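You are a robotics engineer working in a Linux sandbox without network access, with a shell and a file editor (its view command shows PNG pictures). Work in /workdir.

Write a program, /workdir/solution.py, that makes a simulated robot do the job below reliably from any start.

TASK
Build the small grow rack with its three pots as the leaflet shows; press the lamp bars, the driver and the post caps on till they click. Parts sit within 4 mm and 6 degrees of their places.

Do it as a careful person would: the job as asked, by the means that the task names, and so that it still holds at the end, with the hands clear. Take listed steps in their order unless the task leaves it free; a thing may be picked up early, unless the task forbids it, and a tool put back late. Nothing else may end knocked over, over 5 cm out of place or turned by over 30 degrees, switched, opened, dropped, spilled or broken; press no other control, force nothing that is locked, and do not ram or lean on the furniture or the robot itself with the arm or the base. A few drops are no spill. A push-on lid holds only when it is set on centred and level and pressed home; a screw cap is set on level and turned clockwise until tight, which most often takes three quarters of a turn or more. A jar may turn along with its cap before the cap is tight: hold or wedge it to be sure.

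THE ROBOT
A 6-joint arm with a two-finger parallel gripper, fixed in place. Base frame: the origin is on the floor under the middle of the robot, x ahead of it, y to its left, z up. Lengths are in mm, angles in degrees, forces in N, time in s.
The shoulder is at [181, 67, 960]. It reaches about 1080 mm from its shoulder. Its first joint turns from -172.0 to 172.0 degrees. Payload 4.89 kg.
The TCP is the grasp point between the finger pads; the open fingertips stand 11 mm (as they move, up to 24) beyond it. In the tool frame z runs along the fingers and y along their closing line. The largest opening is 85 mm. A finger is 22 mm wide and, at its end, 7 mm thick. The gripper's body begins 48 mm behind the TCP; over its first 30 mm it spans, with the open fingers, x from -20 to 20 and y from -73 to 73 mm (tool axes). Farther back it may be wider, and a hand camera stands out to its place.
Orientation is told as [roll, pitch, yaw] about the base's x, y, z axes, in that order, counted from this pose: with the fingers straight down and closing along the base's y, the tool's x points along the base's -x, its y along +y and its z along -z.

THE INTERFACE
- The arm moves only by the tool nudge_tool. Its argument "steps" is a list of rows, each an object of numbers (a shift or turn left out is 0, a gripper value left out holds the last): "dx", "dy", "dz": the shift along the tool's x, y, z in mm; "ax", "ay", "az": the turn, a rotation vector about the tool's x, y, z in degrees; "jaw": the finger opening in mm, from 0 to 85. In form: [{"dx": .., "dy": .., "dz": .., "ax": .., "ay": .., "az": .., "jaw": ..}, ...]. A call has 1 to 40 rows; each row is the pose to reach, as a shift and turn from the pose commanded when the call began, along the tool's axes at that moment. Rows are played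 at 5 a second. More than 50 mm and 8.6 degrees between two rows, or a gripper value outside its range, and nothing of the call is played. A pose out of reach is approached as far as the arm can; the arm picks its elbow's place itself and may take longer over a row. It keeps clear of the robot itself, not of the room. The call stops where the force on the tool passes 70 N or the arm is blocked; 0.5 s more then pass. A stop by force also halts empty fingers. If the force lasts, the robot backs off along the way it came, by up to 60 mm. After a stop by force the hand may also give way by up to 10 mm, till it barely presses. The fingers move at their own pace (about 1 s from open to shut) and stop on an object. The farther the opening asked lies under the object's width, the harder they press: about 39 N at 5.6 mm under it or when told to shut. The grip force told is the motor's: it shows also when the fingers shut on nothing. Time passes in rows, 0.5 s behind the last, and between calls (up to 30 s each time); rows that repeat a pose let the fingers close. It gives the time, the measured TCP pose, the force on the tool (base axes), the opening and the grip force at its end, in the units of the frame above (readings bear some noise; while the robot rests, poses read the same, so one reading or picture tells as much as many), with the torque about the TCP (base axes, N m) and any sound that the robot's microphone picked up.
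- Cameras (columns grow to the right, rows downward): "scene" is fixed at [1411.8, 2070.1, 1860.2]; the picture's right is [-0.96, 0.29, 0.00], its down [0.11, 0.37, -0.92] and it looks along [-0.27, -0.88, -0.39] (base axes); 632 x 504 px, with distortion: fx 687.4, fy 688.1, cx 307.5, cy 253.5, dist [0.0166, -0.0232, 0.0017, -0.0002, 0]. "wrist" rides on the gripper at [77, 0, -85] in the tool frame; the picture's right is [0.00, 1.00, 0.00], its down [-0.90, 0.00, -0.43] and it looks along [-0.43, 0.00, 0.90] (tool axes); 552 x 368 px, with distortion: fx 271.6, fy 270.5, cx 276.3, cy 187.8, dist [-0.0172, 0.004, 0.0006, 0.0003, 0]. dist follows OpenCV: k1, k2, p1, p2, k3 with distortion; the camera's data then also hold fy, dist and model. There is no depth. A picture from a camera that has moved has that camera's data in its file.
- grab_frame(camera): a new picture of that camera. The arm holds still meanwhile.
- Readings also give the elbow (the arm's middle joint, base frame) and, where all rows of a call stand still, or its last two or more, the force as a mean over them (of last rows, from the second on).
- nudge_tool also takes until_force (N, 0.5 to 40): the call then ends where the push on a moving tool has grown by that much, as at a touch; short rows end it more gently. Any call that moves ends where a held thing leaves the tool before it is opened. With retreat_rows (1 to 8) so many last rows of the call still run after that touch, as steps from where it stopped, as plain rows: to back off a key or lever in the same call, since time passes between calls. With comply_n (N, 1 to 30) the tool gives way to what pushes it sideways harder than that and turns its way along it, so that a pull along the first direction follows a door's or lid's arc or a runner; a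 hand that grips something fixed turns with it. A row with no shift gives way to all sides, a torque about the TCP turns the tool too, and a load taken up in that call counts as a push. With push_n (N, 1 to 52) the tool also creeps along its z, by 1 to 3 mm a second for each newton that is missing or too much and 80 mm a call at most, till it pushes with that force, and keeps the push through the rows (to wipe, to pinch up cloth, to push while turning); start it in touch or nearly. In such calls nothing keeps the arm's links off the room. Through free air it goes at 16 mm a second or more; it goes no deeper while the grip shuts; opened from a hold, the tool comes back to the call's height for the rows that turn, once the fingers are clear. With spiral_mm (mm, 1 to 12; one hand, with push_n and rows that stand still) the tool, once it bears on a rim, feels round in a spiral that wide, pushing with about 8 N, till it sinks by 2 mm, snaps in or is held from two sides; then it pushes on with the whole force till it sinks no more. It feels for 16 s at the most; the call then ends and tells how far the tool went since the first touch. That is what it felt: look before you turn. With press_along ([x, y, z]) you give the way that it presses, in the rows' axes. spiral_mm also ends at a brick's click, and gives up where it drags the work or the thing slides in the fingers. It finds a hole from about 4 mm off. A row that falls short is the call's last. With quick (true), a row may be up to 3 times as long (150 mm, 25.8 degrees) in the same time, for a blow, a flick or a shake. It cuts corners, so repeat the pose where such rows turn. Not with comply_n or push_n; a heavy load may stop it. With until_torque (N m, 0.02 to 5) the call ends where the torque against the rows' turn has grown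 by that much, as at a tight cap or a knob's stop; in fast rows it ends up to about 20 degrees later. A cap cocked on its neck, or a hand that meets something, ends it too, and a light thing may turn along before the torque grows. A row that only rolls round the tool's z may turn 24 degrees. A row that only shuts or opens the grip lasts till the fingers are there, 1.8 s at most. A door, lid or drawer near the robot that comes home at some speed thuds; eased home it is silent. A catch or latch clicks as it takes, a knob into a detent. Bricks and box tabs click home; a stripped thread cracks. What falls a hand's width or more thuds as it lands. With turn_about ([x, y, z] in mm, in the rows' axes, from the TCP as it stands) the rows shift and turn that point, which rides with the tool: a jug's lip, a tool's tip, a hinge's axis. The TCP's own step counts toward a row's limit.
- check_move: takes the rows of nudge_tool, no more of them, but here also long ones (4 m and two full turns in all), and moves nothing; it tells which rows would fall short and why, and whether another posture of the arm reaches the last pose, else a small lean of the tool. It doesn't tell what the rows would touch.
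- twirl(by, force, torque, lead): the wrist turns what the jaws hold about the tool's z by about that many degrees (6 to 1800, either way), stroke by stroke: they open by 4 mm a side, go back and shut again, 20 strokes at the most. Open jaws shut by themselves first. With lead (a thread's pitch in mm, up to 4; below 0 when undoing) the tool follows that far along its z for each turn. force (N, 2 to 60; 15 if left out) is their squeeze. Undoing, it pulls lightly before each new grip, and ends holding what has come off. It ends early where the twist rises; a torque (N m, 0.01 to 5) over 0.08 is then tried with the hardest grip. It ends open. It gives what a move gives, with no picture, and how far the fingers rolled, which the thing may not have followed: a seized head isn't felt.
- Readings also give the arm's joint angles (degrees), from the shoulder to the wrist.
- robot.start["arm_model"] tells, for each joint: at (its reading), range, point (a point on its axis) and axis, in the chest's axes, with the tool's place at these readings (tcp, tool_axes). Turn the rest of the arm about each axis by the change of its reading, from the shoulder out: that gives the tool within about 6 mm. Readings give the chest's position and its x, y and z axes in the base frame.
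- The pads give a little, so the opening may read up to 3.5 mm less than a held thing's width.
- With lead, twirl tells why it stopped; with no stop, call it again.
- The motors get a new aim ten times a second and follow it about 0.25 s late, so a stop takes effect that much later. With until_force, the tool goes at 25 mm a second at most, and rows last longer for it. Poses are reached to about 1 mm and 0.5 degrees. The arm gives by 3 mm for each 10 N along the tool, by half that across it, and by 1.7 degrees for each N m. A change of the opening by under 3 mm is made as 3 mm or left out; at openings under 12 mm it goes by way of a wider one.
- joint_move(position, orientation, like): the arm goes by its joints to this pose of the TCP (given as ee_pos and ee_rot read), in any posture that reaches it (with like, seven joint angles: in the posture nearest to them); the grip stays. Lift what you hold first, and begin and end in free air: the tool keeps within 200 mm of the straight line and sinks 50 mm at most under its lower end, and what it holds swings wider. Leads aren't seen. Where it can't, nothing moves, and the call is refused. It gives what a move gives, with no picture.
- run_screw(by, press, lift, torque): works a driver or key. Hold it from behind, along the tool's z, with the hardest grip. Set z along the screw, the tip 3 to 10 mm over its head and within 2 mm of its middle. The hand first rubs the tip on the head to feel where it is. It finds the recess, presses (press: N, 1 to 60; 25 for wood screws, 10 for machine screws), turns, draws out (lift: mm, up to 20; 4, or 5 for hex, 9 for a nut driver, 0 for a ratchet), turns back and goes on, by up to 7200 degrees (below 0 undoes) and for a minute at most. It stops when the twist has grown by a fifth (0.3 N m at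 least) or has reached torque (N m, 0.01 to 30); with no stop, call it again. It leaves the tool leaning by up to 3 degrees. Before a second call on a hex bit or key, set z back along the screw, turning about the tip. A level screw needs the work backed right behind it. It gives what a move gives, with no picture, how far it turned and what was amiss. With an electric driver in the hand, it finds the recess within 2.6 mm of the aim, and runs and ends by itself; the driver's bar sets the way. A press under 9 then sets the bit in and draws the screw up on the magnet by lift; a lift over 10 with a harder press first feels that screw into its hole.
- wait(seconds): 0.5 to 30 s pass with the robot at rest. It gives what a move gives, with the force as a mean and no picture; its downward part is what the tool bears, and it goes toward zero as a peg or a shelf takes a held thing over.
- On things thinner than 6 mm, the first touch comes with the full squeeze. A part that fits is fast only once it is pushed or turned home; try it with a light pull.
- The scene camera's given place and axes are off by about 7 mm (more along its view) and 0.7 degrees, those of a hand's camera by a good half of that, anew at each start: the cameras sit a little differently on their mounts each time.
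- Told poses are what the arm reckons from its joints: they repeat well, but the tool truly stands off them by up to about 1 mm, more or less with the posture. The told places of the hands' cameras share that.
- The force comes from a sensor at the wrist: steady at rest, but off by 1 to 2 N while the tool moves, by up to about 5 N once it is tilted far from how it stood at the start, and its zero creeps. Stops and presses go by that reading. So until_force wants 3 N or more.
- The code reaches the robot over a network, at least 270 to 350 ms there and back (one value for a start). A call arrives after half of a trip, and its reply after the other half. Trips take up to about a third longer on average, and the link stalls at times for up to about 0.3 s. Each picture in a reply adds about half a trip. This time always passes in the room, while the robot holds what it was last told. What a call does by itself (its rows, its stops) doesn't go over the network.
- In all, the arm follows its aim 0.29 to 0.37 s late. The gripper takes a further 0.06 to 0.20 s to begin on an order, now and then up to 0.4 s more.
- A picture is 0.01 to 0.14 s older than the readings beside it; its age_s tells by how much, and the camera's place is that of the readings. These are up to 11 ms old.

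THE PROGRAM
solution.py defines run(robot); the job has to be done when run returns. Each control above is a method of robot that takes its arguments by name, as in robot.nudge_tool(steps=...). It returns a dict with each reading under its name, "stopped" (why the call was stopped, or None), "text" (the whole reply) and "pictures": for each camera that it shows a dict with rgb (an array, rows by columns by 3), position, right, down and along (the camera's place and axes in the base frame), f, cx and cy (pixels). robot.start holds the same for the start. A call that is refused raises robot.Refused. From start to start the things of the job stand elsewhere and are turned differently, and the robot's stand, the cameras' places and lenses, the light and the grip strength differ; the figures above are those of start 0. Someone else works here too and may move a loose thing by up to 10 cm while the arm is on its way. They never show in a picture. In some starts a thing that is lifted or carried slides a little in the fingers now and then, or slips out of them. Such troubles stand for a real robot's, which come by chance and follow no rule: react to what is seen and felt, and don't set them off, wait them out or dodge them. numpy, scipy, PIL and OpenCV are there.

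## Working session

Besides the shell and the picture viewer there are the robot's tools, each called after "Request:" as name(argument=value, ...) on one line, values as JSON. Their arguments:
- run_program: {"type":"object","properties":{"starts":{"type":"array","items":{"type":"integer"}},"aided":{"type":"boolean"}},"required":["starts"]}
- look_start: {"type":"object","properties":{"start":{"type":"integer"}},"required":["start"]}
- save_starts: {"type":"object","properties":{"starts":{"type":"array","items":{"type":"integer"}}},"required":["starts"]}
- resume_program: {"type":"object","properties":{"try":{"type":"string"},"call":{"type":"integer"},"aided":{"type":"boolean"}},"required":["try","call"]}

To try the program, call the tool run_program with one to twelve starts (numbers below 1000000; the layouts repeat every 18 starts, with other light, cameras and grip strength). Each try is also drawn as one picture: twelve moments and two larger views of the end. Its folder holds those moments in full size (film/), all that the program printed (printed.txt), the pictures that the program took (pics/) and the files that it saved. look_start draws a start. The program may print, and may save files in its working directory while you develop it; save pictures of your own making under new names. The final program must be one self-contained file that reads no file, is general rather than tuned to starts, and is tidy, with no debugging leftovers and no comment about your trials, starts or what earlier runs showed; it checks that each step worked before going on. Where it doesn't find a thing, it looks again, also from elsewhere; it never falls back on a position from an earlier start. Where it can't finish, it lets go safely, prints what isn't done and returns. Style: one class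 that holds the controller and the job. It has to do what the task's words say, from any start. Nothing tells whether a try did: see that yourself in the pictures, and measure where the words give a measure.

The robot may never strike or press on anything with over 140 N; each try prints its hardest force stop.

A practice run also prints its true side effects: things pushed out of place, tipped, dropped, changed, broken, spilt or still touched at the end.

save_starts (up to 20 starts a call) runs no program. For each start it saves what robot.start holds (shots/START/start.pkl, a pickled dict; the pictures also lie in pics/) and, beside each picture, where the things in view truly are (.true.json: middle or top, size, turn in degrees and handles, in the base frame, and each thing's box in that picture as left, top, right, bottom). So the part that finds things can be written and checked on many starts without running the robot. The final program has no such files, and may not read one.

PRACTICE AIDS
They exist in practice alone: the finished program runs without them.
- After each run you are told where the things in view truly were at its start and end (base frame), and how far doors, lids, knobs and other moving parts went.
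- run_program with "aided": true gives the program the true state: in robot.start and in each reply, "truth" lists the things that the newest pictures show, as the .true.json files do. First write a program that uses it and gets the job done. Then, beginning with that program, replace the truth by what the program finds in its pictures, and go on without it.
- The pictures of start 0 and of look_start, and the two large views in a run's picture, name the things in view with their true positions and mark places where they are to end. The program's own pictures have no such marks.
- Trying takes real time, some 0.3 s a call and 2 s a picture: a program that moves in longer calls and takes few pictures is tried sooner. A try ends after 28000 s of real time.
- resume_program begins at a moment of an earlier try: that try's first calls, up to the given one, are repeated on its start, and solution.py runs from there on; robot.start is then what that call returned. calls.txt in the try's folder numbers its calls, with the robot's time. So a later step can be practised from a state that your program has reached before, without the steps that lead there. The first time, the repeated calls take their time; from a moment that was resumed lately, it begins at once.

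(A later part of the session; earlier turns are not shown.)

```bash
cd /workdir; cat $(ls -d runs/*_start* | tail -1)/log.txt | cut -c1-260
```

```text
  #1 t3.4 n13  [177.8 -445.9 1042.4|0.2 -21.3 -68.2] w 85.2 g 0.0 F [-0.3  0.   1.7]
  #2 pic
  #3 t5.8 n5  [319.5 -357.6 1043.2|-0.4 -21.6 -48.2] w 85.2 g 0.1 F [-0.4  0.   0.8]
  #4 pic
  #5 t8.2 n5  [422.6 -228.0 1042.8|0.0 -21.4 -28.2] w 85.2 g 0.1 F [-0.4  0.2  0.1]
  #6 pic
  #7 t11.1 n7  [0.1 -33.0 174.5|-0.1 0.5 89.9] w 85.2 g 0.1 F [-0.7 -0.   0.4]
  #8 pic
  #9 t15.3 n14  [21.8 0.8 166.7|-0.1 3.3 -179.9] w 85.2 g 0.1 F [ 0.1 -0.1  0.5]
  #10 pic
  #11 t18.8 n11  [-7.7 24.6 119.3|0.2 15.6 120.0] w 85.2 g 0.0 F [0.2 0.2 0.3]
  #12 pic
  #13 t22.9 n13  [-16.1 -28.6 114.8|-0.1 -14.5 60.0] w 85.2 g 0.1 F [-0.6  0.2  0.4]
  #14 pic
  #15 t26.6 n12  [-21.9 -0.4 166.6|0.1 3.7 0.2] w 85.2 g 0.1 F [-0.1  0.5 -0.5]
  #16 pic
  #17 t30.8 n14  [0.9 -4.5 110.8|-0.0 0.6 89.9] w 85.2 g 0.2 F [-0.1 -0.2  0.3]
  #18 pic
  #19 t33.9 n2  [2.1 2.3 107.3|-0.0 0.6 89.4] w 0.0 g 31.4 F [ 0.2  0.4 -0.2] mean force: [0.05, -0.06, -0.17]
  #20 t35.4 n3  [0.1 -30.1 59.3|-0.2 -0.1 90.1] w 0.0 g 31.2 F [-0.   0.   0.8]
  #21 t41.0 n37 {'until_force': 4} [0.2 -29.7 48.2|-0.2 -0.1 90.1] w 0.0 g 31.2 F [-0.1  0.1  0.9] stopped in row 24: the force on the tool changed by as much as was asked; the commanded pose now lies on the row's line, as far along as the tool got
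  #22 t42.5 n3  [1.2 -29.5 108.3|-0.2 -0.1 90.1] w 0.0 g 31.4 F [ 0.4 -0.1  0. ]
  #23 t45.1 n2  [1.1 -29.5 108.2|-0.2 -0.1 90.1] w 85.2 g 0.1 F [0.3 0.3 0.1] mean force: [-0.07, -0.19, 0.08]
mount [3.8 -0.1 -7.5|0.2 -0.3 -0.4] rack [580.5 -339.1 748.5|0.0 0.0 -134.8]
  #24 t46.5 n2  [1.2 -29.6 108.0|-0.2 -0.1 90.1] w 85.2 g 0.0 F [0.2 0.2 0. ] mean force: [-0.05, -0.18, 0.03]
  #25 t48.0 n3  [-0.6 -20.1 61.1|0.1 0.2 90.1] w 85.2 g 0.0 F [0.3 0.1 0.5]
  #26 t49.4 n2  [-0.5 -19.9 41.0|-0.2 0.0 90.1] w 85.2 g 0.1 F [-0.1 -0.3  0.6]
target [0.0 -20.0 41.0|0.0 -0.0 90.0]
  #27 t50.7 n2  [0.8 -20.2 41.0|-0.2 0.0 90.1] w 85.2 g 0.0 F [-0.4  0.5 -0.2]
  #28 t52.0 n2  [-0.2 -20.0 41.1|0.4 -0.2 89.6] w 85.2 g 0.1 F [-0.1  0.1  0.7]
  #29 t53.3 n2  [-0.4 -19.9 39.9|0.2 0.3 90.1] w 85.2 g 0.0 F [-0.3  0.   0.3]
  #30 t57.5 n25 {'until_force': 4} [-0.3 -19.8 35.0|-0.0 0.2 90.1] w 85.2 g 0.4 F [-0.6  0.4  0.3] stopped in row 17: the force on the tool changed by as much as was asked; the commanded pose now lies on the row's line, as far along as the tool got
TIP 85 11.0 11.04
  #31 t58.9 n2  [-0.5 -20.1 55.0|0.1 0.2 90.1] w 85.2 g 0.1 F [ 0.4  0.4 -0.2]
  #32 t60.8 n2  [-0.5 -20.1 54.9|0.1 0.2 90.1] w 52.4 g 0.1 F [-0.1  0.4 -0. ] mean force: [0.3, -0.27, -0.14]
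  #33 t62.1 n2  [0.6 -19.9 70.0|-0.4 0.0 90.1] w 52.4 g 0.0 F [-0.3 -0.3  0.3]
  #34 t63.5 n2  [-0.4 -20.0 50.9|0.3 -0.2 90.1] w 52.4 g 0.0 F [0.3 0.4 0.5]
target [0.0 -20.0 50.4|0.0 -0.0 90.0]
  #35 t64.8 n2  [-0.5 -20.0 50.8|0.1 0.2 89.6] w 52.4 g 0.0 F [-0.3  0.1  0.6]
  #36 t66.1 n2  [0.3 -19.7 49.7|-0.4 0.0 90.1] w 52.4 g 0.0 F [-0.6  0.2 -0.3]
  #37 t67.4 n2  [0.2 -20.6 50.6|0.3 -0.2 90.1] w 52.4 g 0.0 F [-0.5 -0.2 -0.1]
  #38 t71.6 n25 {'until_force': 4} [0.1 -20.4 44.7|0.2 -0.2 90.1] w 52.4 g 0.5 F [-0.8 -0.4  0.8] stopped in row 17: the force on the tool changed by as much as was asked; the commanded pose now lies on the row's line, as far along as the tool got
TIP 52 20.7 20.4
  #39 t72.9 n2  [-0.1 -20.7 64.5|0.3 -0.2 90.1] w 52.4 g 0.0 F [ 0.1 -0.6 -0.2]
  #40 t74.8 n2  [-0.1 -20.7 64.5|0.3 -0.2 90.1] w 30.4 g 0.1 F [ 0.1 -0.1 -0.2] mean force: [-0.16, 0.13, -0.27]
  #41 t76.2 n2  [0.7 -18.9 73.1|0.1 0.2 89.6] w 30.4 g 0.0 F [0.  0.3 0.4]
  #42 t77.5 n2  [0.2 -20.7 53.9|-0.4 0.0 90.1] w 30.4 g 0.0 F [ 0.4 -0.3  0.4]
target [0.0 -20.0 53.3|0.0 -0.0 90.0]
  #43 t78.8 n2  [-0.4 -19.6 52.9|0.3 -0.2 90.1] w 30.4 g 0.1 F [-0.1  0.1  0.5]
  #44 t80.1 n2  [0.3 -20.4 52.9|0.1 0.2 90.1] w 30.4 g 0.1 F [-0.5 -0.1  0.2]
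  #45 t81.4 n2  [-0.3 -19.8 53.9|-0.4 0.0 89.5] w 30.4 g 0.1 F [-0.4 -0.2 -0.8]
  #46 t85.8 n25 {'until_force': 4} [-0.2 -20.0 47.8|-0.3 0.0 89.5] w 30.4 g 0.0 F [0.1 0.9 0.6] stopped in row 18: the force on the tool changed by as much as was asked; the commanded pose now lies on the row's line, as far along as the tool got
TIP 30 23.8 23.32
  #47 t87.1 n2  [-0.2 -19.9 67.7|-0.4 0.0 89.6] w 30.4 g 0.1 F [ 0.1  0.1 -0.3]
  #48 t88.8 n2  [-0.2 -19.9 67.7|-0.4 0.0 89.6] w 12.4 g 0.0 F [ 0.   0.6 -0.1] mean force: [0.13, -0.22, 0.01]
  #49 t90.1 n2  [-0.2 -20.1 73.8|0.3 -0.2 90.1] w 12.4 g 0.0 F [-0.6 -0.1 -0.4]
  #50 t91.5 n2  [-0.0 -19.8 54.7|0.1 0.2 90.1] w 12.4 g 0.0 F [-0.5 -0.2  0.9]
target [0.0 -20.0 54.1|0.0 -0.0 90.0]
  #51 t92.8 n2  [-0.2 -20.0 53.5|-0.4 0.0 89.5] w 12.4 g 0.1 F [-0.7  0.4  0.6]
  #52 t94.1 n2  [0.1 -19.9 54.4|0.3 -0.2 90.1] w 12.4 g 0.0 F [-0.1  0.6  0.3]
  #53 t95.4 n2  [0.5 -20.9 54.8|0.1 0.2 90.1] w 12.4 g 0.1 F [-0.3  0.6  1. ]
  #54 t99.9 n25 {'until_force': 4} [0.7 -20.7 48.6|0.1 0.2 90.1] w 12.4 g 0.1 F [0.1 0.7 0.8] stopped in row 18: the force on the tool changed by as much as was asked; the commanded pose now lies on the row's line, as far along as the tool got
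TIP 12 24.6 24.15
  #55 t101.2 n2  [0.5 -21.0 68.4|0.1 0.2 90.0] w 12.4 g 0.1 F [-0.3  0.1 -0.1]
  #56 t102.7 n2  [0.5 -20.9 68.4|0.1 0.2 90.0] w 0.0 g 28.5 F [ 0.1 -0.1 -0.3] mean force: [0.15, -0.03, -0.49]
  #57 t104.0 n2  [-0.2 -20.2 73.7|-0.4 0.0 90.1] w 0.0 g 29.0 F [-0.1 -0.1 -0.7]
  #58 t105.3 n2  [-0.2 -19.6 54.4|0.3 -0.2 90.0] w 0.0 g 28.8 F [0.  0.4 0.6]
target [0.0 -20.0 54.0|0.0 -0.0 90.0]
  #59 t106.7 n2  [-0.4 -19.6 53.2|0.1 0.2 90.1] w 0.0 g 28.6 F [0.1 0.1 0.9]
  #60 t108.0 n2  [0.2 -20.3 54.4|-0.4 0.0 89.5] w 0.0 g 28.6 F [-0.5 -0.2  0.4]
  #61 t109.3 n2  [-0.1 -19.4 54.4|0.3 -0.2 90.0] w 0.0 g 28.7 F [0.2 0.5 0.2]
  #62 t113.7 n25 {'until_force': 4} [-0.0 -19.7 48.1|0.3 -0.2 90.0] w 0.0 g 28.2 F [-0.3  0.3  0.8] stopped in row 18: the force on the tool changed by as much as was asked; the commanded pose now lies on the row's line, as far along as the tool got
TIP 0 24.1 23.96
  #63 t115.2 n3  [-0.0 -19.7 48.1|0.3 -0.2 90.0] w 0.0 g 29.9 F [-0.3 -0.8  5.2] mean force: [-0.42, 0.8, 4.83]
  #64 t116.8 n3  [-0.0 -19.7 48.0|0.3 -0.2 90.0] w 0.0 g 29.9 F [-0.6 -2.3  9.9] mean force: [-1.29, 1.65, 9.63]
  #65 t118.4 n3  [-0.0 -19.7 48.0|0.3 -0.2 90.0] w 0.0 g 29.8 F [ 0.2 -3.  14.7] mean force: [-2.18, 2.56, 14.42]
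  #66 t119.7 n2  [-0.1 -19.7 62.2|0.3 -0.2 90.0] w 0.0 g 28.6 F [0.1 0.5 0.2]
cpu 0.7
WORLD [[-0.705177007022591, -0.7090313026653173, -2.464515483589819e-05, 168.9704528166349], [0.709031302732093, -0.7051770073470364, 7.423499827911208e-06, -650.7168464145084], [-2.264269028610268e-05, -1.2239304849051887e-05, 0.9999999996687541, -748.4931009
```

```bash
cd /workdir && ls -la . src dev data && wc src/*
```

```text
.:
total 84
drwxr-xr-x 10 agent agent  4096 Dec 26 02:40 .
drwxr-xr-x 22 root  root   4096 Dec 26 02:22 ..
drwxr-xr-x  2 agent agent  4096 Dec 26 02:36 data
drwxr-xr-x  2 agent agent  4096 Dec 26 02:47 dev
drwxr-xr-x  2 agent agent  4096 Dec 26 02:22 pics
drwxr-xr-x 25 agent agent  4096 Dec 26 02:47 runs
drwxr-xr-x 20 agent agent  4096 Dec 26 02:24 shots
-rw-r--r--  1 agent agent 39944 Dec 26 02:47 solution.py
drwxr-xr-x  2 agent agent  4096 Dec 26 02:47 src
drwxr-xr-x  3 agent agent  4096 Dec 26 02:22 start0
drwxr-xr-x  2 agent agent  4096 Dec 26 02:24 tmp

data:
total 241568
drwxr-xr-x  2 agent agent     4096 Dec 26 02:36 .
drwxr-xr-x 10 agent agent     4096 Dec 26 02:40 ..
-rw-r--r--  1 agent agent 26835191 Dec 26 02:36 cal6.pkl
-rw-r--r--  1 agent agent 12247643 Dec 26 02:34 s0.pkl
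-rw-r--r--  1 agent agent 12247643 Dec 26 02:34 s1.pkl
-rw-r--r--  1 agent agent 12247643 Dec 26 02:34 s10.pkl
-rw-r--r--  1 agent agent 12247601 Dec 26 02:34 s11.pkl
-rw-r--r--  1 agent agent 12247643 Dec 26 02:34 s12.pkl
-rw-r--r--  1 agent agent 12247643 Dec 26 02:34 s13.pkl
-rw-r--r--  1 agent agent 12247643 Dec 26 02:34 s14.pkl
-rw-r--r--  1 agent agent 12247643 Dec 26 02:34 s15.pkl
-rw-r--r--  1 agent agent 12247643 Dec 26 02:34 s16.pkl
-rw-r--r--  1 agent agent 12247535 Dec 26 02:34 s17.pkl
-rw-r--r--  1 agent agent 12247643 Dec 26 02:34 s2.pkl
-rw-r--r--  1 agent agent 12247643 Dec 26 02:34 s3.pkl
-rw-r--r--  1 agent agent 12247643 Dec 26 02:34 s4.pkl
-rw-r--r--  1 agent agent 12247643 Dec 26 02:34 s5.pkl
-rw-r--r--  1 agent agent 12247577 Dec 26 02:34 s6.pkl
-rw-r--r--  1 agent agent 12247571 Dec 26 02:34 s7.pkl
-rw-r--r--  1 agent agent 12247607 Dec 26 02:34 s8.pkl
-rw-r--r--  1 agent agent 12247643 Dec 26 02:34 s9.pkl

dev:
total 52
drwxr-xr-x  2 agent agent 4096 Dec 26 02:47 .
drwxr-xr-x 10 agent agent 4096 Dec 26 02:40 ..
-rw-r--r--  1 agent agent 2204 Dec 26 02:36 ba.py
-rw-r--r--  1 agent agent 2213 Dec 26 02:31 base.py
-rwxr-xr-x  1 agent agent  234 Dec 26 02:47 build.sh
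-rw-r--r--  1 agent agent 2292 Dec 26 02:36 geo.py
-rw-r--r--  1 agent agent  555 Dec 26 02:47 job.py
-rw-r--r--  1 agent agent  776 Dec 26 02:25 lay.py
-rw-r--r--  1 agent agent 1278 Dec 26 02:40 m1.py
-rw-r--r--  1 agent agent 1861 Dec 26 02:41 m2.py
-rw-r--r--  1 agent agent 2608 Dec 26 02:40 meas.py
-rw-r--r--  1 agent agent  642 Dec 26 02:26 show.py
-rw-r--r--  1 agent agent 1697 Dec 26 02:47 tail.py

src:
total 56
drwxr-xr-x  2 agent agent  4096 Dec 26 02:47 .
drwxr-xr-x 10 agent agent  4096 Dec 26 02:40 ..
-rw-r--r--  1 agent agent 11125 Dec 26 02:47 a_head.py
-rw-r--r--  1 agent agent  9663 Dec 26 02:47 b_motion.py
-rw-r--r--  1 agent agent  9651 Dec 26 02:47 c_vision.py
-rw-r--r--  1 agent agent  7205 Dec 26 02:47 d_setup.py
-rw-r--r--  1 agent agent    48 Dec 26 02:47 z_run.py
  252  1643 11125 src/a_head.py
  188  1120  9663 src/b_motion.py
  175  1061  9651 src/c_vision.py
  123   840  7205 src/d_setup.py
    3     3    48 src/z_run.py
  741  4667 37692 total
```

```bash
cd /workdir && cat src/a_head.py
```

```text
"""Builds the small grow rack: tray, pots, posts, collars, lamp frame, lamp bars, driver and caps.

Poses are 4 x 4 matrices in mm. A part's frame has its origin under its middle, x along its length
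and z up. The rack's frame lies on the mat under the base shelf, x to the right as the robot sees it
and y away from the robot.
"""
from types import SimpleNamespace

import cv2
import numpy as np
from scipy.optimize import least_squares
from scipy.spatial.transform import Rotation

X, Y, Z = np.eye(3)


def shift(x=0.0, y=0.0, z=0.0):
    pose = np.eye(4)
    pose[:3, 3] = x, y, z
    return pose


def turn(axis, degrees=1.0):
    pose = np.eye(4)
    pose[:3, :3] = Rotation.from_rotvec(np.asarray(axis, float) * degrees, degrees=True).as_matrix()
    return pose


def inverse(pose):
    return np.linalg.inv(pose)


def apply(pose, points):
    return np.asarray(points, float) @ pose[:3, :3].T + pose[:3, 3]


def rotation_vector(pose):
    return Rotation.from_matrix(pose[:3, :3]).as_rotvec(degrees=True)


def heading(vector):
    return np.degrees(np.arctan2(vector[1], vector[0]))


def angle(a, b):
    return np.degrees(np.arctan2(np.linalg.norm(np.cross(a, b)), np.dot(a, b)))


def ramp(value, low, high):
    return np.clip((value - low) / (high - low), 0, 1)


def box(x0, x1, y0, y1, z0, z1):
    return np.array([(x, y, z) for x in (x0, x1) for y in (y0, y1) for z in (z0, z1)], float)


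def rounded(half_x, half_y, radius, z):
    """Points round a level rectangle with rounded corners, anticlockwise."""
    a = np.radians(np.arange(7.5, 360, 15))
    c, s = np.cos(a), np.sin(a)
    return np.c_[radius * c + np.sign(c) * (half_x - radius), radius * s + np.sign(s) * (half_y - radius),
                 np.full(len(a), float(z))]


def lathe(*profile):
    """Points on a round body, from (radius, height) pairs."""
    return np.vstack([rounded(r, r, r, z) for r, z in profile])


def edge(start, end, count, sign=0):
    """Samples of a straight edge as rows of point, direction and sign (1: its left side is the brighter)."""
    start, end = np.array(start, float), np.array(end, float)
    along = (np.arange(count)[:, None] + 0.5) / count
    direction = (end - start) / np.linalg.norm(end - start)
    return np.c_[start + along * (end - start), np.tile([*direction, sign], (count, 1))]


def circle(x, y, z, radius, sign=0, count=12):
    a = np.linspace(0, 2 * np.pi, count, endpoint=False)
    c, s, one = np.cos(a), np.sin(a), np.ones(count)
    return np.c_[x + radius * c, y + radius * s, z * one, -s, c, 0 * one, sign * one]


def tip_length(opening):
    """How far the fingertips stand beyond the TCP."""
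    return 11 + 0.93 * (np.sqrt(57.15 ** 2 - (opening / 2 - 4.9) ** 2) - 43)


def finger_solids(opening):
    """Convex pieces of both fingers in the tool's frame."""
    tip, half = tip_length(opening), opening / 2
    pieces = [box(-11, 11, half, half + 7.5, tip - 38, tip),
              np.vstack([box(-11, 11, half + 7, half + 8, tip - 38, tip - 16),
                         box(-14, 14, half + 2, half + 31, tip - 56, tip - 44)]),
              np.vstack([box(-20, 20, half + 1, half + 15, tip - 50, tip - 40), box(-20, 20, 5, 20, -85, -70)]),
              np.vstack([box(-14, 14, half + 18, half + 31, tip - 56, tip - 44), box(-14, 14, 30, 66, -90, -62)])]
    return pieces + [piece * [1, -1, 1] for piece in pieces]


def block(x0, x1, y0, y1, z0, z1, radius=0.0, pose=np.eye(4)):
    """An obstacle: a box with rounded upright edges, as (pose of its middle, half sizes, radius)."""
    low, high = np.minimum([x0, y0, z0], [x1, y1, z1]), np.maximum([x0, y0, z0], [x1, y1, z1])
    return pose @ shift(*(low + high) / 2), (high - low) / 2, radius


def disc(radius, z0, z1, x=0.0, y=0.0):
    return block(x - radius, x + radius, y - radius, y + radius, z0, z1, radius)


def skin(blocks):
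    """Points all over some blocks, as rows of position and radius."""
    points = []
    for pose, half, radius in blocks:
        grid = np.meshgrid(*(np.linspace(-h, h, int(2 * h / 12) + 2) for h in half))
        grid = np.stack(grid, -1).reshape(-1, 3)
        grid = grid[(abs(grid) > half - 0.01).any(1)]
        corner = np.maximum(abs(grid[:, :2]) - half[:2] + radius, 0)
        beyond = 1 - radius / np.maximum(np.linalg.norm(corner, axis=1, keepdims=True), radius + 1e-6)
        grid[:, :2] -= np.sign(grid[:, :2]) * corner * beyond
        points.append(apply(pose, grid))
    return np.pad(np.vstack(points), ((0, 0), (0, 1)))


def hand_balls(opening):
    """The fingers, the gripper and its camera as rows of position and radius in the tool's frame."""
    tip, half = tip_length(opening), opening / 2
    side = [(x, half + y, tip - z, 0) for x in (-11, -5.5, 0, 5.5, 11) for y in (0, 7.5) for z in (0, 7, 14, 22)]
    side += [(x, half + y, tip - z, 8) for x in (-6, 6) for y, z in ((7, 33), (14, 42), (23, 51), (8, 50))]
    side += [(0, 22, -70, 20), (0, 46, -72, 20), (0, half / 2 + 32, tip - 68, 16), (80, 12, -98, 22)]
    middle = [(0, 0, -70, 20), (0, 0, -112, 42), (0, 0, -150, 46), (0, 0, -195, 46), (50, 0, -118, 22)]
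    return np.vstack([side, np.array(side) * [1, -1, 1, 1], middle])


def make_shape(colour, solids, blocks, height, edges=(), turns=None, **more):
    """solids and edges are what the camera sees, blocks what the hand must avoid; turns map it onto itself."""
    return SimpleNamespace(colour=colour, solids=solids, blocks=blocks, skin=skin(blocks), height=height,
                           middle=np.array([0, 0, height / 2]), edges=np.vstack(edges) if edges else (),
                           turns=turns, **more)


def pot_shape(colour):
    return make_shape(colour, [np.vstack([rounded(21, 21, 4, 0), rounded(26, 26, 4, 42)])],
                      [block(-22, 22, -22, 22, 0, 20, 4), block(-26, 26, -26, 26, 20, 66, 4)], 42,
                      turns=(0, 90, 180, 270), area=(90, 9000), sure=0.2)


def frame_shape():
    solids, edges = [], []
    blocks = [block(-96, 96, -18.5, 18.5, 16, 19)]
    for s in (-1, 1):
        solids.append(box(30.8, 33.3, -18.3, 18.3, 19, 25) * [s, 1, 1])
        edges.append(edge((s * 114, -18, 19), (s * 114, 18, 19), 6))
        blocks += [block(s * 96, s * 114, -60, 60, 16, 25), block(s * 15, s * 33, -18.5, 18.5, 19, 25),
                   block(-135, 135, s * 60.3, s * 63.7, 2, 18), block(s * 133.3, s * 136.7, -62, 62, 2, 18)]
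        for k in (-1, 1):
            solids += [wall * [s, k, 1] for wall in (
                box(15.2, 33.3, 15.8, 18.3, 19, 25), box(110.7, 113.2, 22.7, 49.3, 19, 25),
                box(97.2, 113.2, 46.8, 49.3, 19, 25), box(97.2, 113.2, 22.7, 25.2, 19, 25))]
            edges += [edge((s * 36, k * 18.5, 19), (s * 92, k * 18.5, 19), 12),
                      edge((s * 96, k * 22, 19), (s * 96, k * 56, 19), 6),
                      edge((s * 98, k * 60, 19), (s * 112, k * 60, 19), 3),
                      circle(s * 135, k * 62, 19, 13.8), circle(s * 135, k * 62, 19, 10.1)]
            blocks.append(disc(15, 0, 19, s * 135, k * 62))
    return make_shape("black", solids, blocks, 25, edges, turns=(0, 180), sure=0.4)


def base_shape():
    corners = np.array([(122.4, -59, 24), (122.4, 59, 24), (-122.4, 59, 24), (-122.4, -59, 24)])
    edges = [edge(0.9 * a + 0.1 * b, 0.1 * a + 0.9 * b, 20, 1) for a, b in zip(corners, np.roll(corners, -1, 0))]
    blocks = [block(-137, 137, -64, 64, 0, 24)]
    for x, y in SOCKETS:
        edges += [circle(x, y, 32.3, 11.8), circle(x, y, 30.2, 6.4, -1)]
        blocks.append(disc(12.5, 0, 32.5, x, y))
    return make_shape("white", [], blocks, 24, edges)


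DOWN = turn(Y, 180)
SOCKETS = ((135, 62), (135, -62), (-135, 62), (-135, -62))
HOLDER = ((-215, -130), (-215, -65), (-215, 0), (-215, 65))
MAT = (-437, 445, -223, 107)
BENCH = (-760, 720, -262, 440)
BENCH_LEVEL = -8
USUAL_MAT_HEIGHT = 748
MAT_COLOUR = np.array([95, 122, 160])

# Soft limits (none, full, full, none) of hue, saturation and value, once the mat has MAT_COLOUR.
COLOURS = {
    "lime": ((88, 93, 108, 116), (0.55, 0.75, 2, 3), (30, 50, 999, 1000)),
    "green": ((108, 116, 148, 165), (0.25, 0.38, 0.8, 0.9), (25, 45, 999, 1000)),
    "yellow": ((36, 41, 59, 66), (0.4, 0.58, 2, 3), (60, 90, 999, 1000)),
    "orange": ((8, 14, 34, 40), (0.45, 0.6, 2, 3), (55, 75, 999, 1000)),
    "purple": ((255, 268, 296, 310), (0.3, 0.42, 2, 3), (25, 40, 999, 1000)),
    "blue": ((216, 220, 240, 250), (0.55, 0.68, 2, 3), (25, 40, 999, 1000)),
    "black": (None, (-2, -1, 0.35, 0.6), (-2, -1, 55, 85)),
    "white": (None, (-2, -1, 0.12, 0.25), (135, 175, 999, 1000)),
    "mat": ((195, 205, 222, 232), (0.15, 0.25, 0.55, 0.65), (45, 70, 999, 1000)),
    "grey": (None, (-2, -1, 0.15, 0.25), (60, 90, 999, 1000)),
}

SHAPES = {
    "base": base_shape(),
    "tray": make_shape(
        "lime", [np.vstack([rounded(110.6, 40.3, 5, 0), rounded(112.5, 42.5, 5, 20)])],
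        [block(-111, 111, -41, 41, 0, 3)] + [block(-112.5, 112.5, s * 40, s * 42.5, 0, 20) for s in (-1, 1)]
        + [block(s * 110, s * 112.5, -42.5, 42.5, 0, 20) for s in (-1, 1)], 20,
        turns=(0, 180), area=(5000, 40000), sure=0.45),
    "kale pot": pot_shape("orange"),
    "shiso pot": pot_shape("purple"),
    "radish pot": pot_shape("blue"),
    "post": make_shape(
        "black", [], [disc(6, 0, 175), disc(9, 134, 137)], 175, sure=0.4),
    "collar": make_shape(
        "black", [lathe((13.5, 0), (13.5, 3.5)), lathe((11.5, 3.5), (9.2, 20.7))],
        [disc(13.5, 0, 3.5), disc(10.8, 3.5, 21)], 21, area=(250, 1500), sure=0.55),
    "frame": frame_shape(),
    "bar": make_shape(
        "white", [np.vstack([rounded(110, 9.9, 1.5, 0), rounded(110, 9.9, 1.5, 16)])],
        [block(-110, 110, -10, 10, 0, 16)], 16, turns=(0, 180), sure=0.45),
    "driver": make_shape(
        "yellow", [np.vstack([rounded(29.7, 15, 2, 0), rounded(29.7, 15, 2, 27), rounded(28.7, 14, 2, 28)])],
        [block(-30, 30, -15, 15, 0, 28)], 28, turns=(0, 180), area=(700, 6000), sure=0.5),
    "cap": make_shape(
        "green", [lathe((9.8, 0), (9.8, 15.8), (8.3, 17.3))], [disc(10, 0, 17)], 17, area=(120, 1100), sure=0.5),
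}

# What stands fast round the rack: bench, mat, post holder, the two rests of the lamp bars, wall shelf.
STATION = ([block(*BENCH, -50, BENCH_LEVEL), block(*MAT, -20, 0), block(-230, -200, -152, 87, 0, 25)]
           + [block(x - 3.5, x + 3.5, -201, -117, 0, 7) for x in (-58, 58)]
           + [block(-900, 900, 30, 500, 610, 700)] + SHAPES["base"].blocks)


class RackBuilder:
    """The controller and the job."""

    Failed = type("Failed", (Exception,), {})

    def __init__(self, robot):
        self.robot = robot
        self.reading = robot.start
        self.world = np.eye(4)
        self.jaw = 85.0
        self.sounds = []
        self.parts = []
        self.fixtures = []
        self.held = None
        self.gain = np.ones(3)
        self.mount_error = np.eye(4)
        self.finger_margin = 25
        picture = robot.start["pictures"]["wrist"]
        self.mount = inverse(self.tool) @ self.camera_pose(picture)
        self.links = self.measure_arm(robot.start["arm_model"], robot.start["chest position"])
```

```bash
cd /workdir && cat src/b_motion.py
```

```text
    # ---------------------------------------------------------------- the arm

    @property
    def tool(self):
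        """The measured pose of the TCP."""
        pose = shift(*self.reading["ee_pos"])
        pose[:3, :3] = Rotation.from_euler("xyz", self.reading["ee_rot"], degrees=True).as_matrix()
        return self.world @ pose @ DOWN

    @property
    def force(self):
        return self.world[:3, :3] @ self.reading["wrist_force"]

    @staticmethod
    def measure_arm(model, chest):
        """The arm's axis and link lengths."""
        point, axis = np.array(model["point"]), np.array(model["axis"])
        flat = point - np.outer(point @ axis[1], axis[1])
        wrist = point[6] + axis[6] * ((point[5] - point[6]) @ axis[6])
        side = (wrist - point[0]) @ axis[1]
        return SimpleNamespace(
            foot=point[0] + chest, upper=np.linalg.norm(flat[3] - flat[1]), fore=np.linalg.norm(flat[4] - flat[3]),
            side=side, link=abs((wrist - point[4]) @ axis[5]), hand=np.linalg.norm(wrist - model["tcp"]))

    def posture(self, pose):
        """The arm's links for a pose of the TCP, as rows of position and radius; None if it is out of reach."""
        arm, pose = self.links, inverse(self.world) @ pose
        wrist = pose[:3, 3] - arm.hand * pose[:3, 2] - arm.foot
        spread = np.hypot(*wrist[:2])
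        if spread < 230 or pose[2, 2] > -0.35:
            return None
        pan = np.arctan2(wrist[1], wrist[0]) - np.arcsin(arm.side / spread)
        out, across = np.array([np.cos(pan), np.sin(pan), 0]), np.array([-np.sin(pan), np.cos(pan), 0])
        link = np.cross(pose[:3, 2], across)
        link /= np.linalg.norm(link)
        corner = wrist - arm.link * link
        end = corner - arm.side * across
        span = np.linalg.norm(end)
        roll = np.degrees(np.arctan2(-link @ pose[:3, 1], -link @ pose[:3, 0]))
        if not 200 < span < arm.upper + arm.fore - 10 or abs(roll) > 169:
            return None
        lift = (np.arctan2(end[2], end @ out)
                + np.arccos((span ** 2 + arm.upper ** 2 - arm.fore ** 2) / (2 * span * arm.upper)))
        elbow = arm.upper * (np.cos(lift) * out + np.sin(lift) * Z)
        joints = [wrist, (wrist + corner) / 2, corner, (corner + end) / 2, *np.linspace(end, elbow, 7)]
        return np.c_[apply(self.world, np.array(joints) + arm.foot), np.full(len(joints), 58.0)]

    def lean_and_twist(self, pose):
        """An orientation as a lean from straight down and a twist, counted the way that the wrist can go."""
        axis = np.cross(-Z, pose[:3, 2])
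        lean = axis / (np.linalg.norm(axis) + 1e-9) * angle(-Z, pose[:3, 2])
        twist = heading((turn(-lean) @ pose @ DOWN)[:3, 0])
        wrist = pose[:3, 3] - self.links.hand * pose[:3, 2] - apply(self.world, self.links.foot)
        middle = heading(wrist) - np.degrees(np.arcsin(min(1.0, self.links.side / np.hypot(*wrist[:2]))))
        return np.array([*lean, middle + (twist - middle + 180) % 360 - 180])

    def between(self, start, end, step, degrees=7.5):
        """Poses along a straight move, without its start."""
        a, b = self.lean_and_twist(start), self.lean_and_twist(end)
        turning = np.linalg.norm(b[:3] - a[:3]) + abs(b[3] - a[3])
        count = int(max(np.linalg.norm(end[:3, 3] - start[:3, 3]) / step, turning / degrees)) + 1
        poses = []
        for k in np.arange(1, count + 1) / count:
            mixed = a + k * (b - a)
            poses.append(shift(*(start + k * (end - start))[:3, 3]) @ turn(mixed[:3]) @ turn(Z, mixed[3]) @ DOWN)
        return poses

    def play(self, poses, **options):
        """Sends poses as rows. Tells whether all of them were played."""
        while poses:
            origin = inverse(self.tool)
            steps = [origin @ pose for pose in poses[:40]]
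            rows = [dict(zip(("dx", "dy", "dz", "ax", "ay", "az", "jaw"),
                             map(float, (*step[:3, 3], *rotation_vector(step), self.jaw)))) for step in steps]
            self.note(self.robot.nudge_tool(steps=rows, **options))
            if self.reading["stopped"]:
                return False
            poses = poses[40:]
        return True

    def note(self, reading):
        self.reading = reading
        self.sounds += [line for line in reading["text"].lower().splitlines() if "sound" in line]

    def move(self, *stops, step=45.0):
        """Goes through free air by straight lines, pausing at each corner."""
        poses, start = [], self.tool
        for stop in stops:
            poses += self.between(start, stop, step) + [stop]
            start = stop
        if not self.play(poses):
            raise self.Failed(f"the arm stopped: {self.reading['stopped']}")

    def settle(self, pose):
        """Takes out what the last move fell short of a pose."""
        for _ in range(3):
            error = inverse(self.tool) @ pose
            if np.linalg.norm(error[:3, 3]) < 0.3 and np.linalg.norm(rotation_vector(error)) < 0.15:
                return
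            self.move(pose, step=10)

    def feel(self, way, limit, step=2.0):
        """Shifts the tool slowly until it is pushed back with limit N. Tells whether it met something."""
        start = self.tool
        return not self.play(self.between(start, shift(*way) @ start, step), until_force=limit)

    def set_jaw(self, opening):
        self.jaw = float(np.clip(opening, 0, 85))
        self.play([self.tool] * 2)

    # ---------------------------------------------------------------- keeping clear

    def obstacles(self, without=(), extra=()):
        """The blocks of the station and of all parts that lie about, stacked for clearance()."""
        blocks = self.fixtures + list(extra)
        for part in self.parts:
            if part is not self.held and not any(part is other for other in without):
                blocks += [(part.pose @ pose, half, radius) for pose, half, radius in part.shape.blocks]
        return [np.array(column) for column in zip(*blocks)]

    @staticmethod
    def clearance(balls, obstacles):
        """The least gap between balls (rows of position and radius) and the obstacles."""
        poses, halves, radii = obstacles
        middle = balls[:, :3].mean(0)
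        size = (np.linalg.norm(balls[:, :3] - middle, axis=1) + balls[:, 3]).max()
        gaps = abs(np.einsum("mi,mij->mj", middle - poses[:, :3, 3], poses[:, :3, :3])) - halves
        near = np.linalg.norm(np.maximum(gaps, 0), axis=1) < size + 30
        if not near.any():
            return 30.0
        poses, halves, radii = poses[near], halves[near], radii[near, None]
        q = abs((balls[:, :3] - poses[:, None, :3, 3]) @ poses[:, :3, :3]) - halves[:, None]
        x, y, z = q[..., 0] + radii, q[..., 1] + radii, q[..., 2]
        flat = np.hypot(np.maximum(x, 0), np.maximum(y, 0)) + np.minimum(np.maximum(x, y), 0) - radii
        gaps = np.hypot(np.maximum(flat, 0), np.maximum(z, 0)) + np.minimum(np.maximum(flat, z), 0)
        return min(30.0, (gaps - balls[:, 3]).min())

    def room(self, pose, balls, obstacles):
        """The clearance of the arm and of balls that ride with the tool; far below 0 if out of reach."""
        arm = self.posture(pose)
        if arm is None:
            return -999.0
        return min(self.clearance(np.c_[apply(pose, balls[:, :3]), balls[:, 3]], obstacles),
                   self.clearance(arm, obstacles))

    def travel(self, goal):
        """Goes to a pose over or round whatever is in the way, with what the hand holds."""
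        start, obstacles = self.tool, self.obstacles()
        balls = hand_balls(self.reading["width"])
        if self.held:
            balls = np.vstack([balls, np.c_[apply(self.held.grip, self.held.shape.skin[:, :3]),
                                            self.held.shape.skin[:, 3]]])
        routes = [[goal]]
        for height in np.arange(min(start[2, 3], goal[2, 3]), 400, 25):
            ups = [shift(z=max(0.0, height - end[2, 3])) @ end for end in (start, goal)]
            routes.append([*ups, goal])
            for y in (-130, -220):
                fronts = [shift(y=min(0.0, y - up[1, 3])) @ up for up in ups]
                routes += [[ups[0], *fronts, ups[1], goal], [ups[0], fronts[0], ups[1], goal],
                           [ups[0], fronts[1], ups[1], goal]]
                for back in (-70, 70):
                    asides = [shift(x=back) @ pose for pose in (fronts[1], ups[1])]
                    routes.append([ups[0], fronts[0], *asides, ups[1], goal])

        def length(route):
            points = np.array([pose[:3, 3] for pose in (start, *route)])
            return np.linalg.norm(np.diff(points, axis=0), axis=1).sum() + 20 * len(route)

        wanted = min(20.0, self.room(start, balls, obstacles) - 1, self.room(goal, balls, obstacles) - 1)
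        best, best_room = None, min(wanted, 3.0) - 1
        for route in sorted(routes, key=length):
            least = 30.0
            for a, b in zip((start, *route), route):
                for pose in self.between(a, b, 18, 10):
                    least = min(least, self.room(pose, balls, obstacles))
                    if least <= best_room:
                        break
                if least <= best_room:
                    break
            if least > best_room:
                best, best_room = route, least
            if best_room >= wanted:
                break
        if best is None or best_room < -100:
            raise self.Failed("no free way for the arm")
        stops = [b for a, b in zip((start, *best), best) if not np.allclose(a, b, atol=0.01)]
        self.move(*stops, step=30 if self.held else 45)
```

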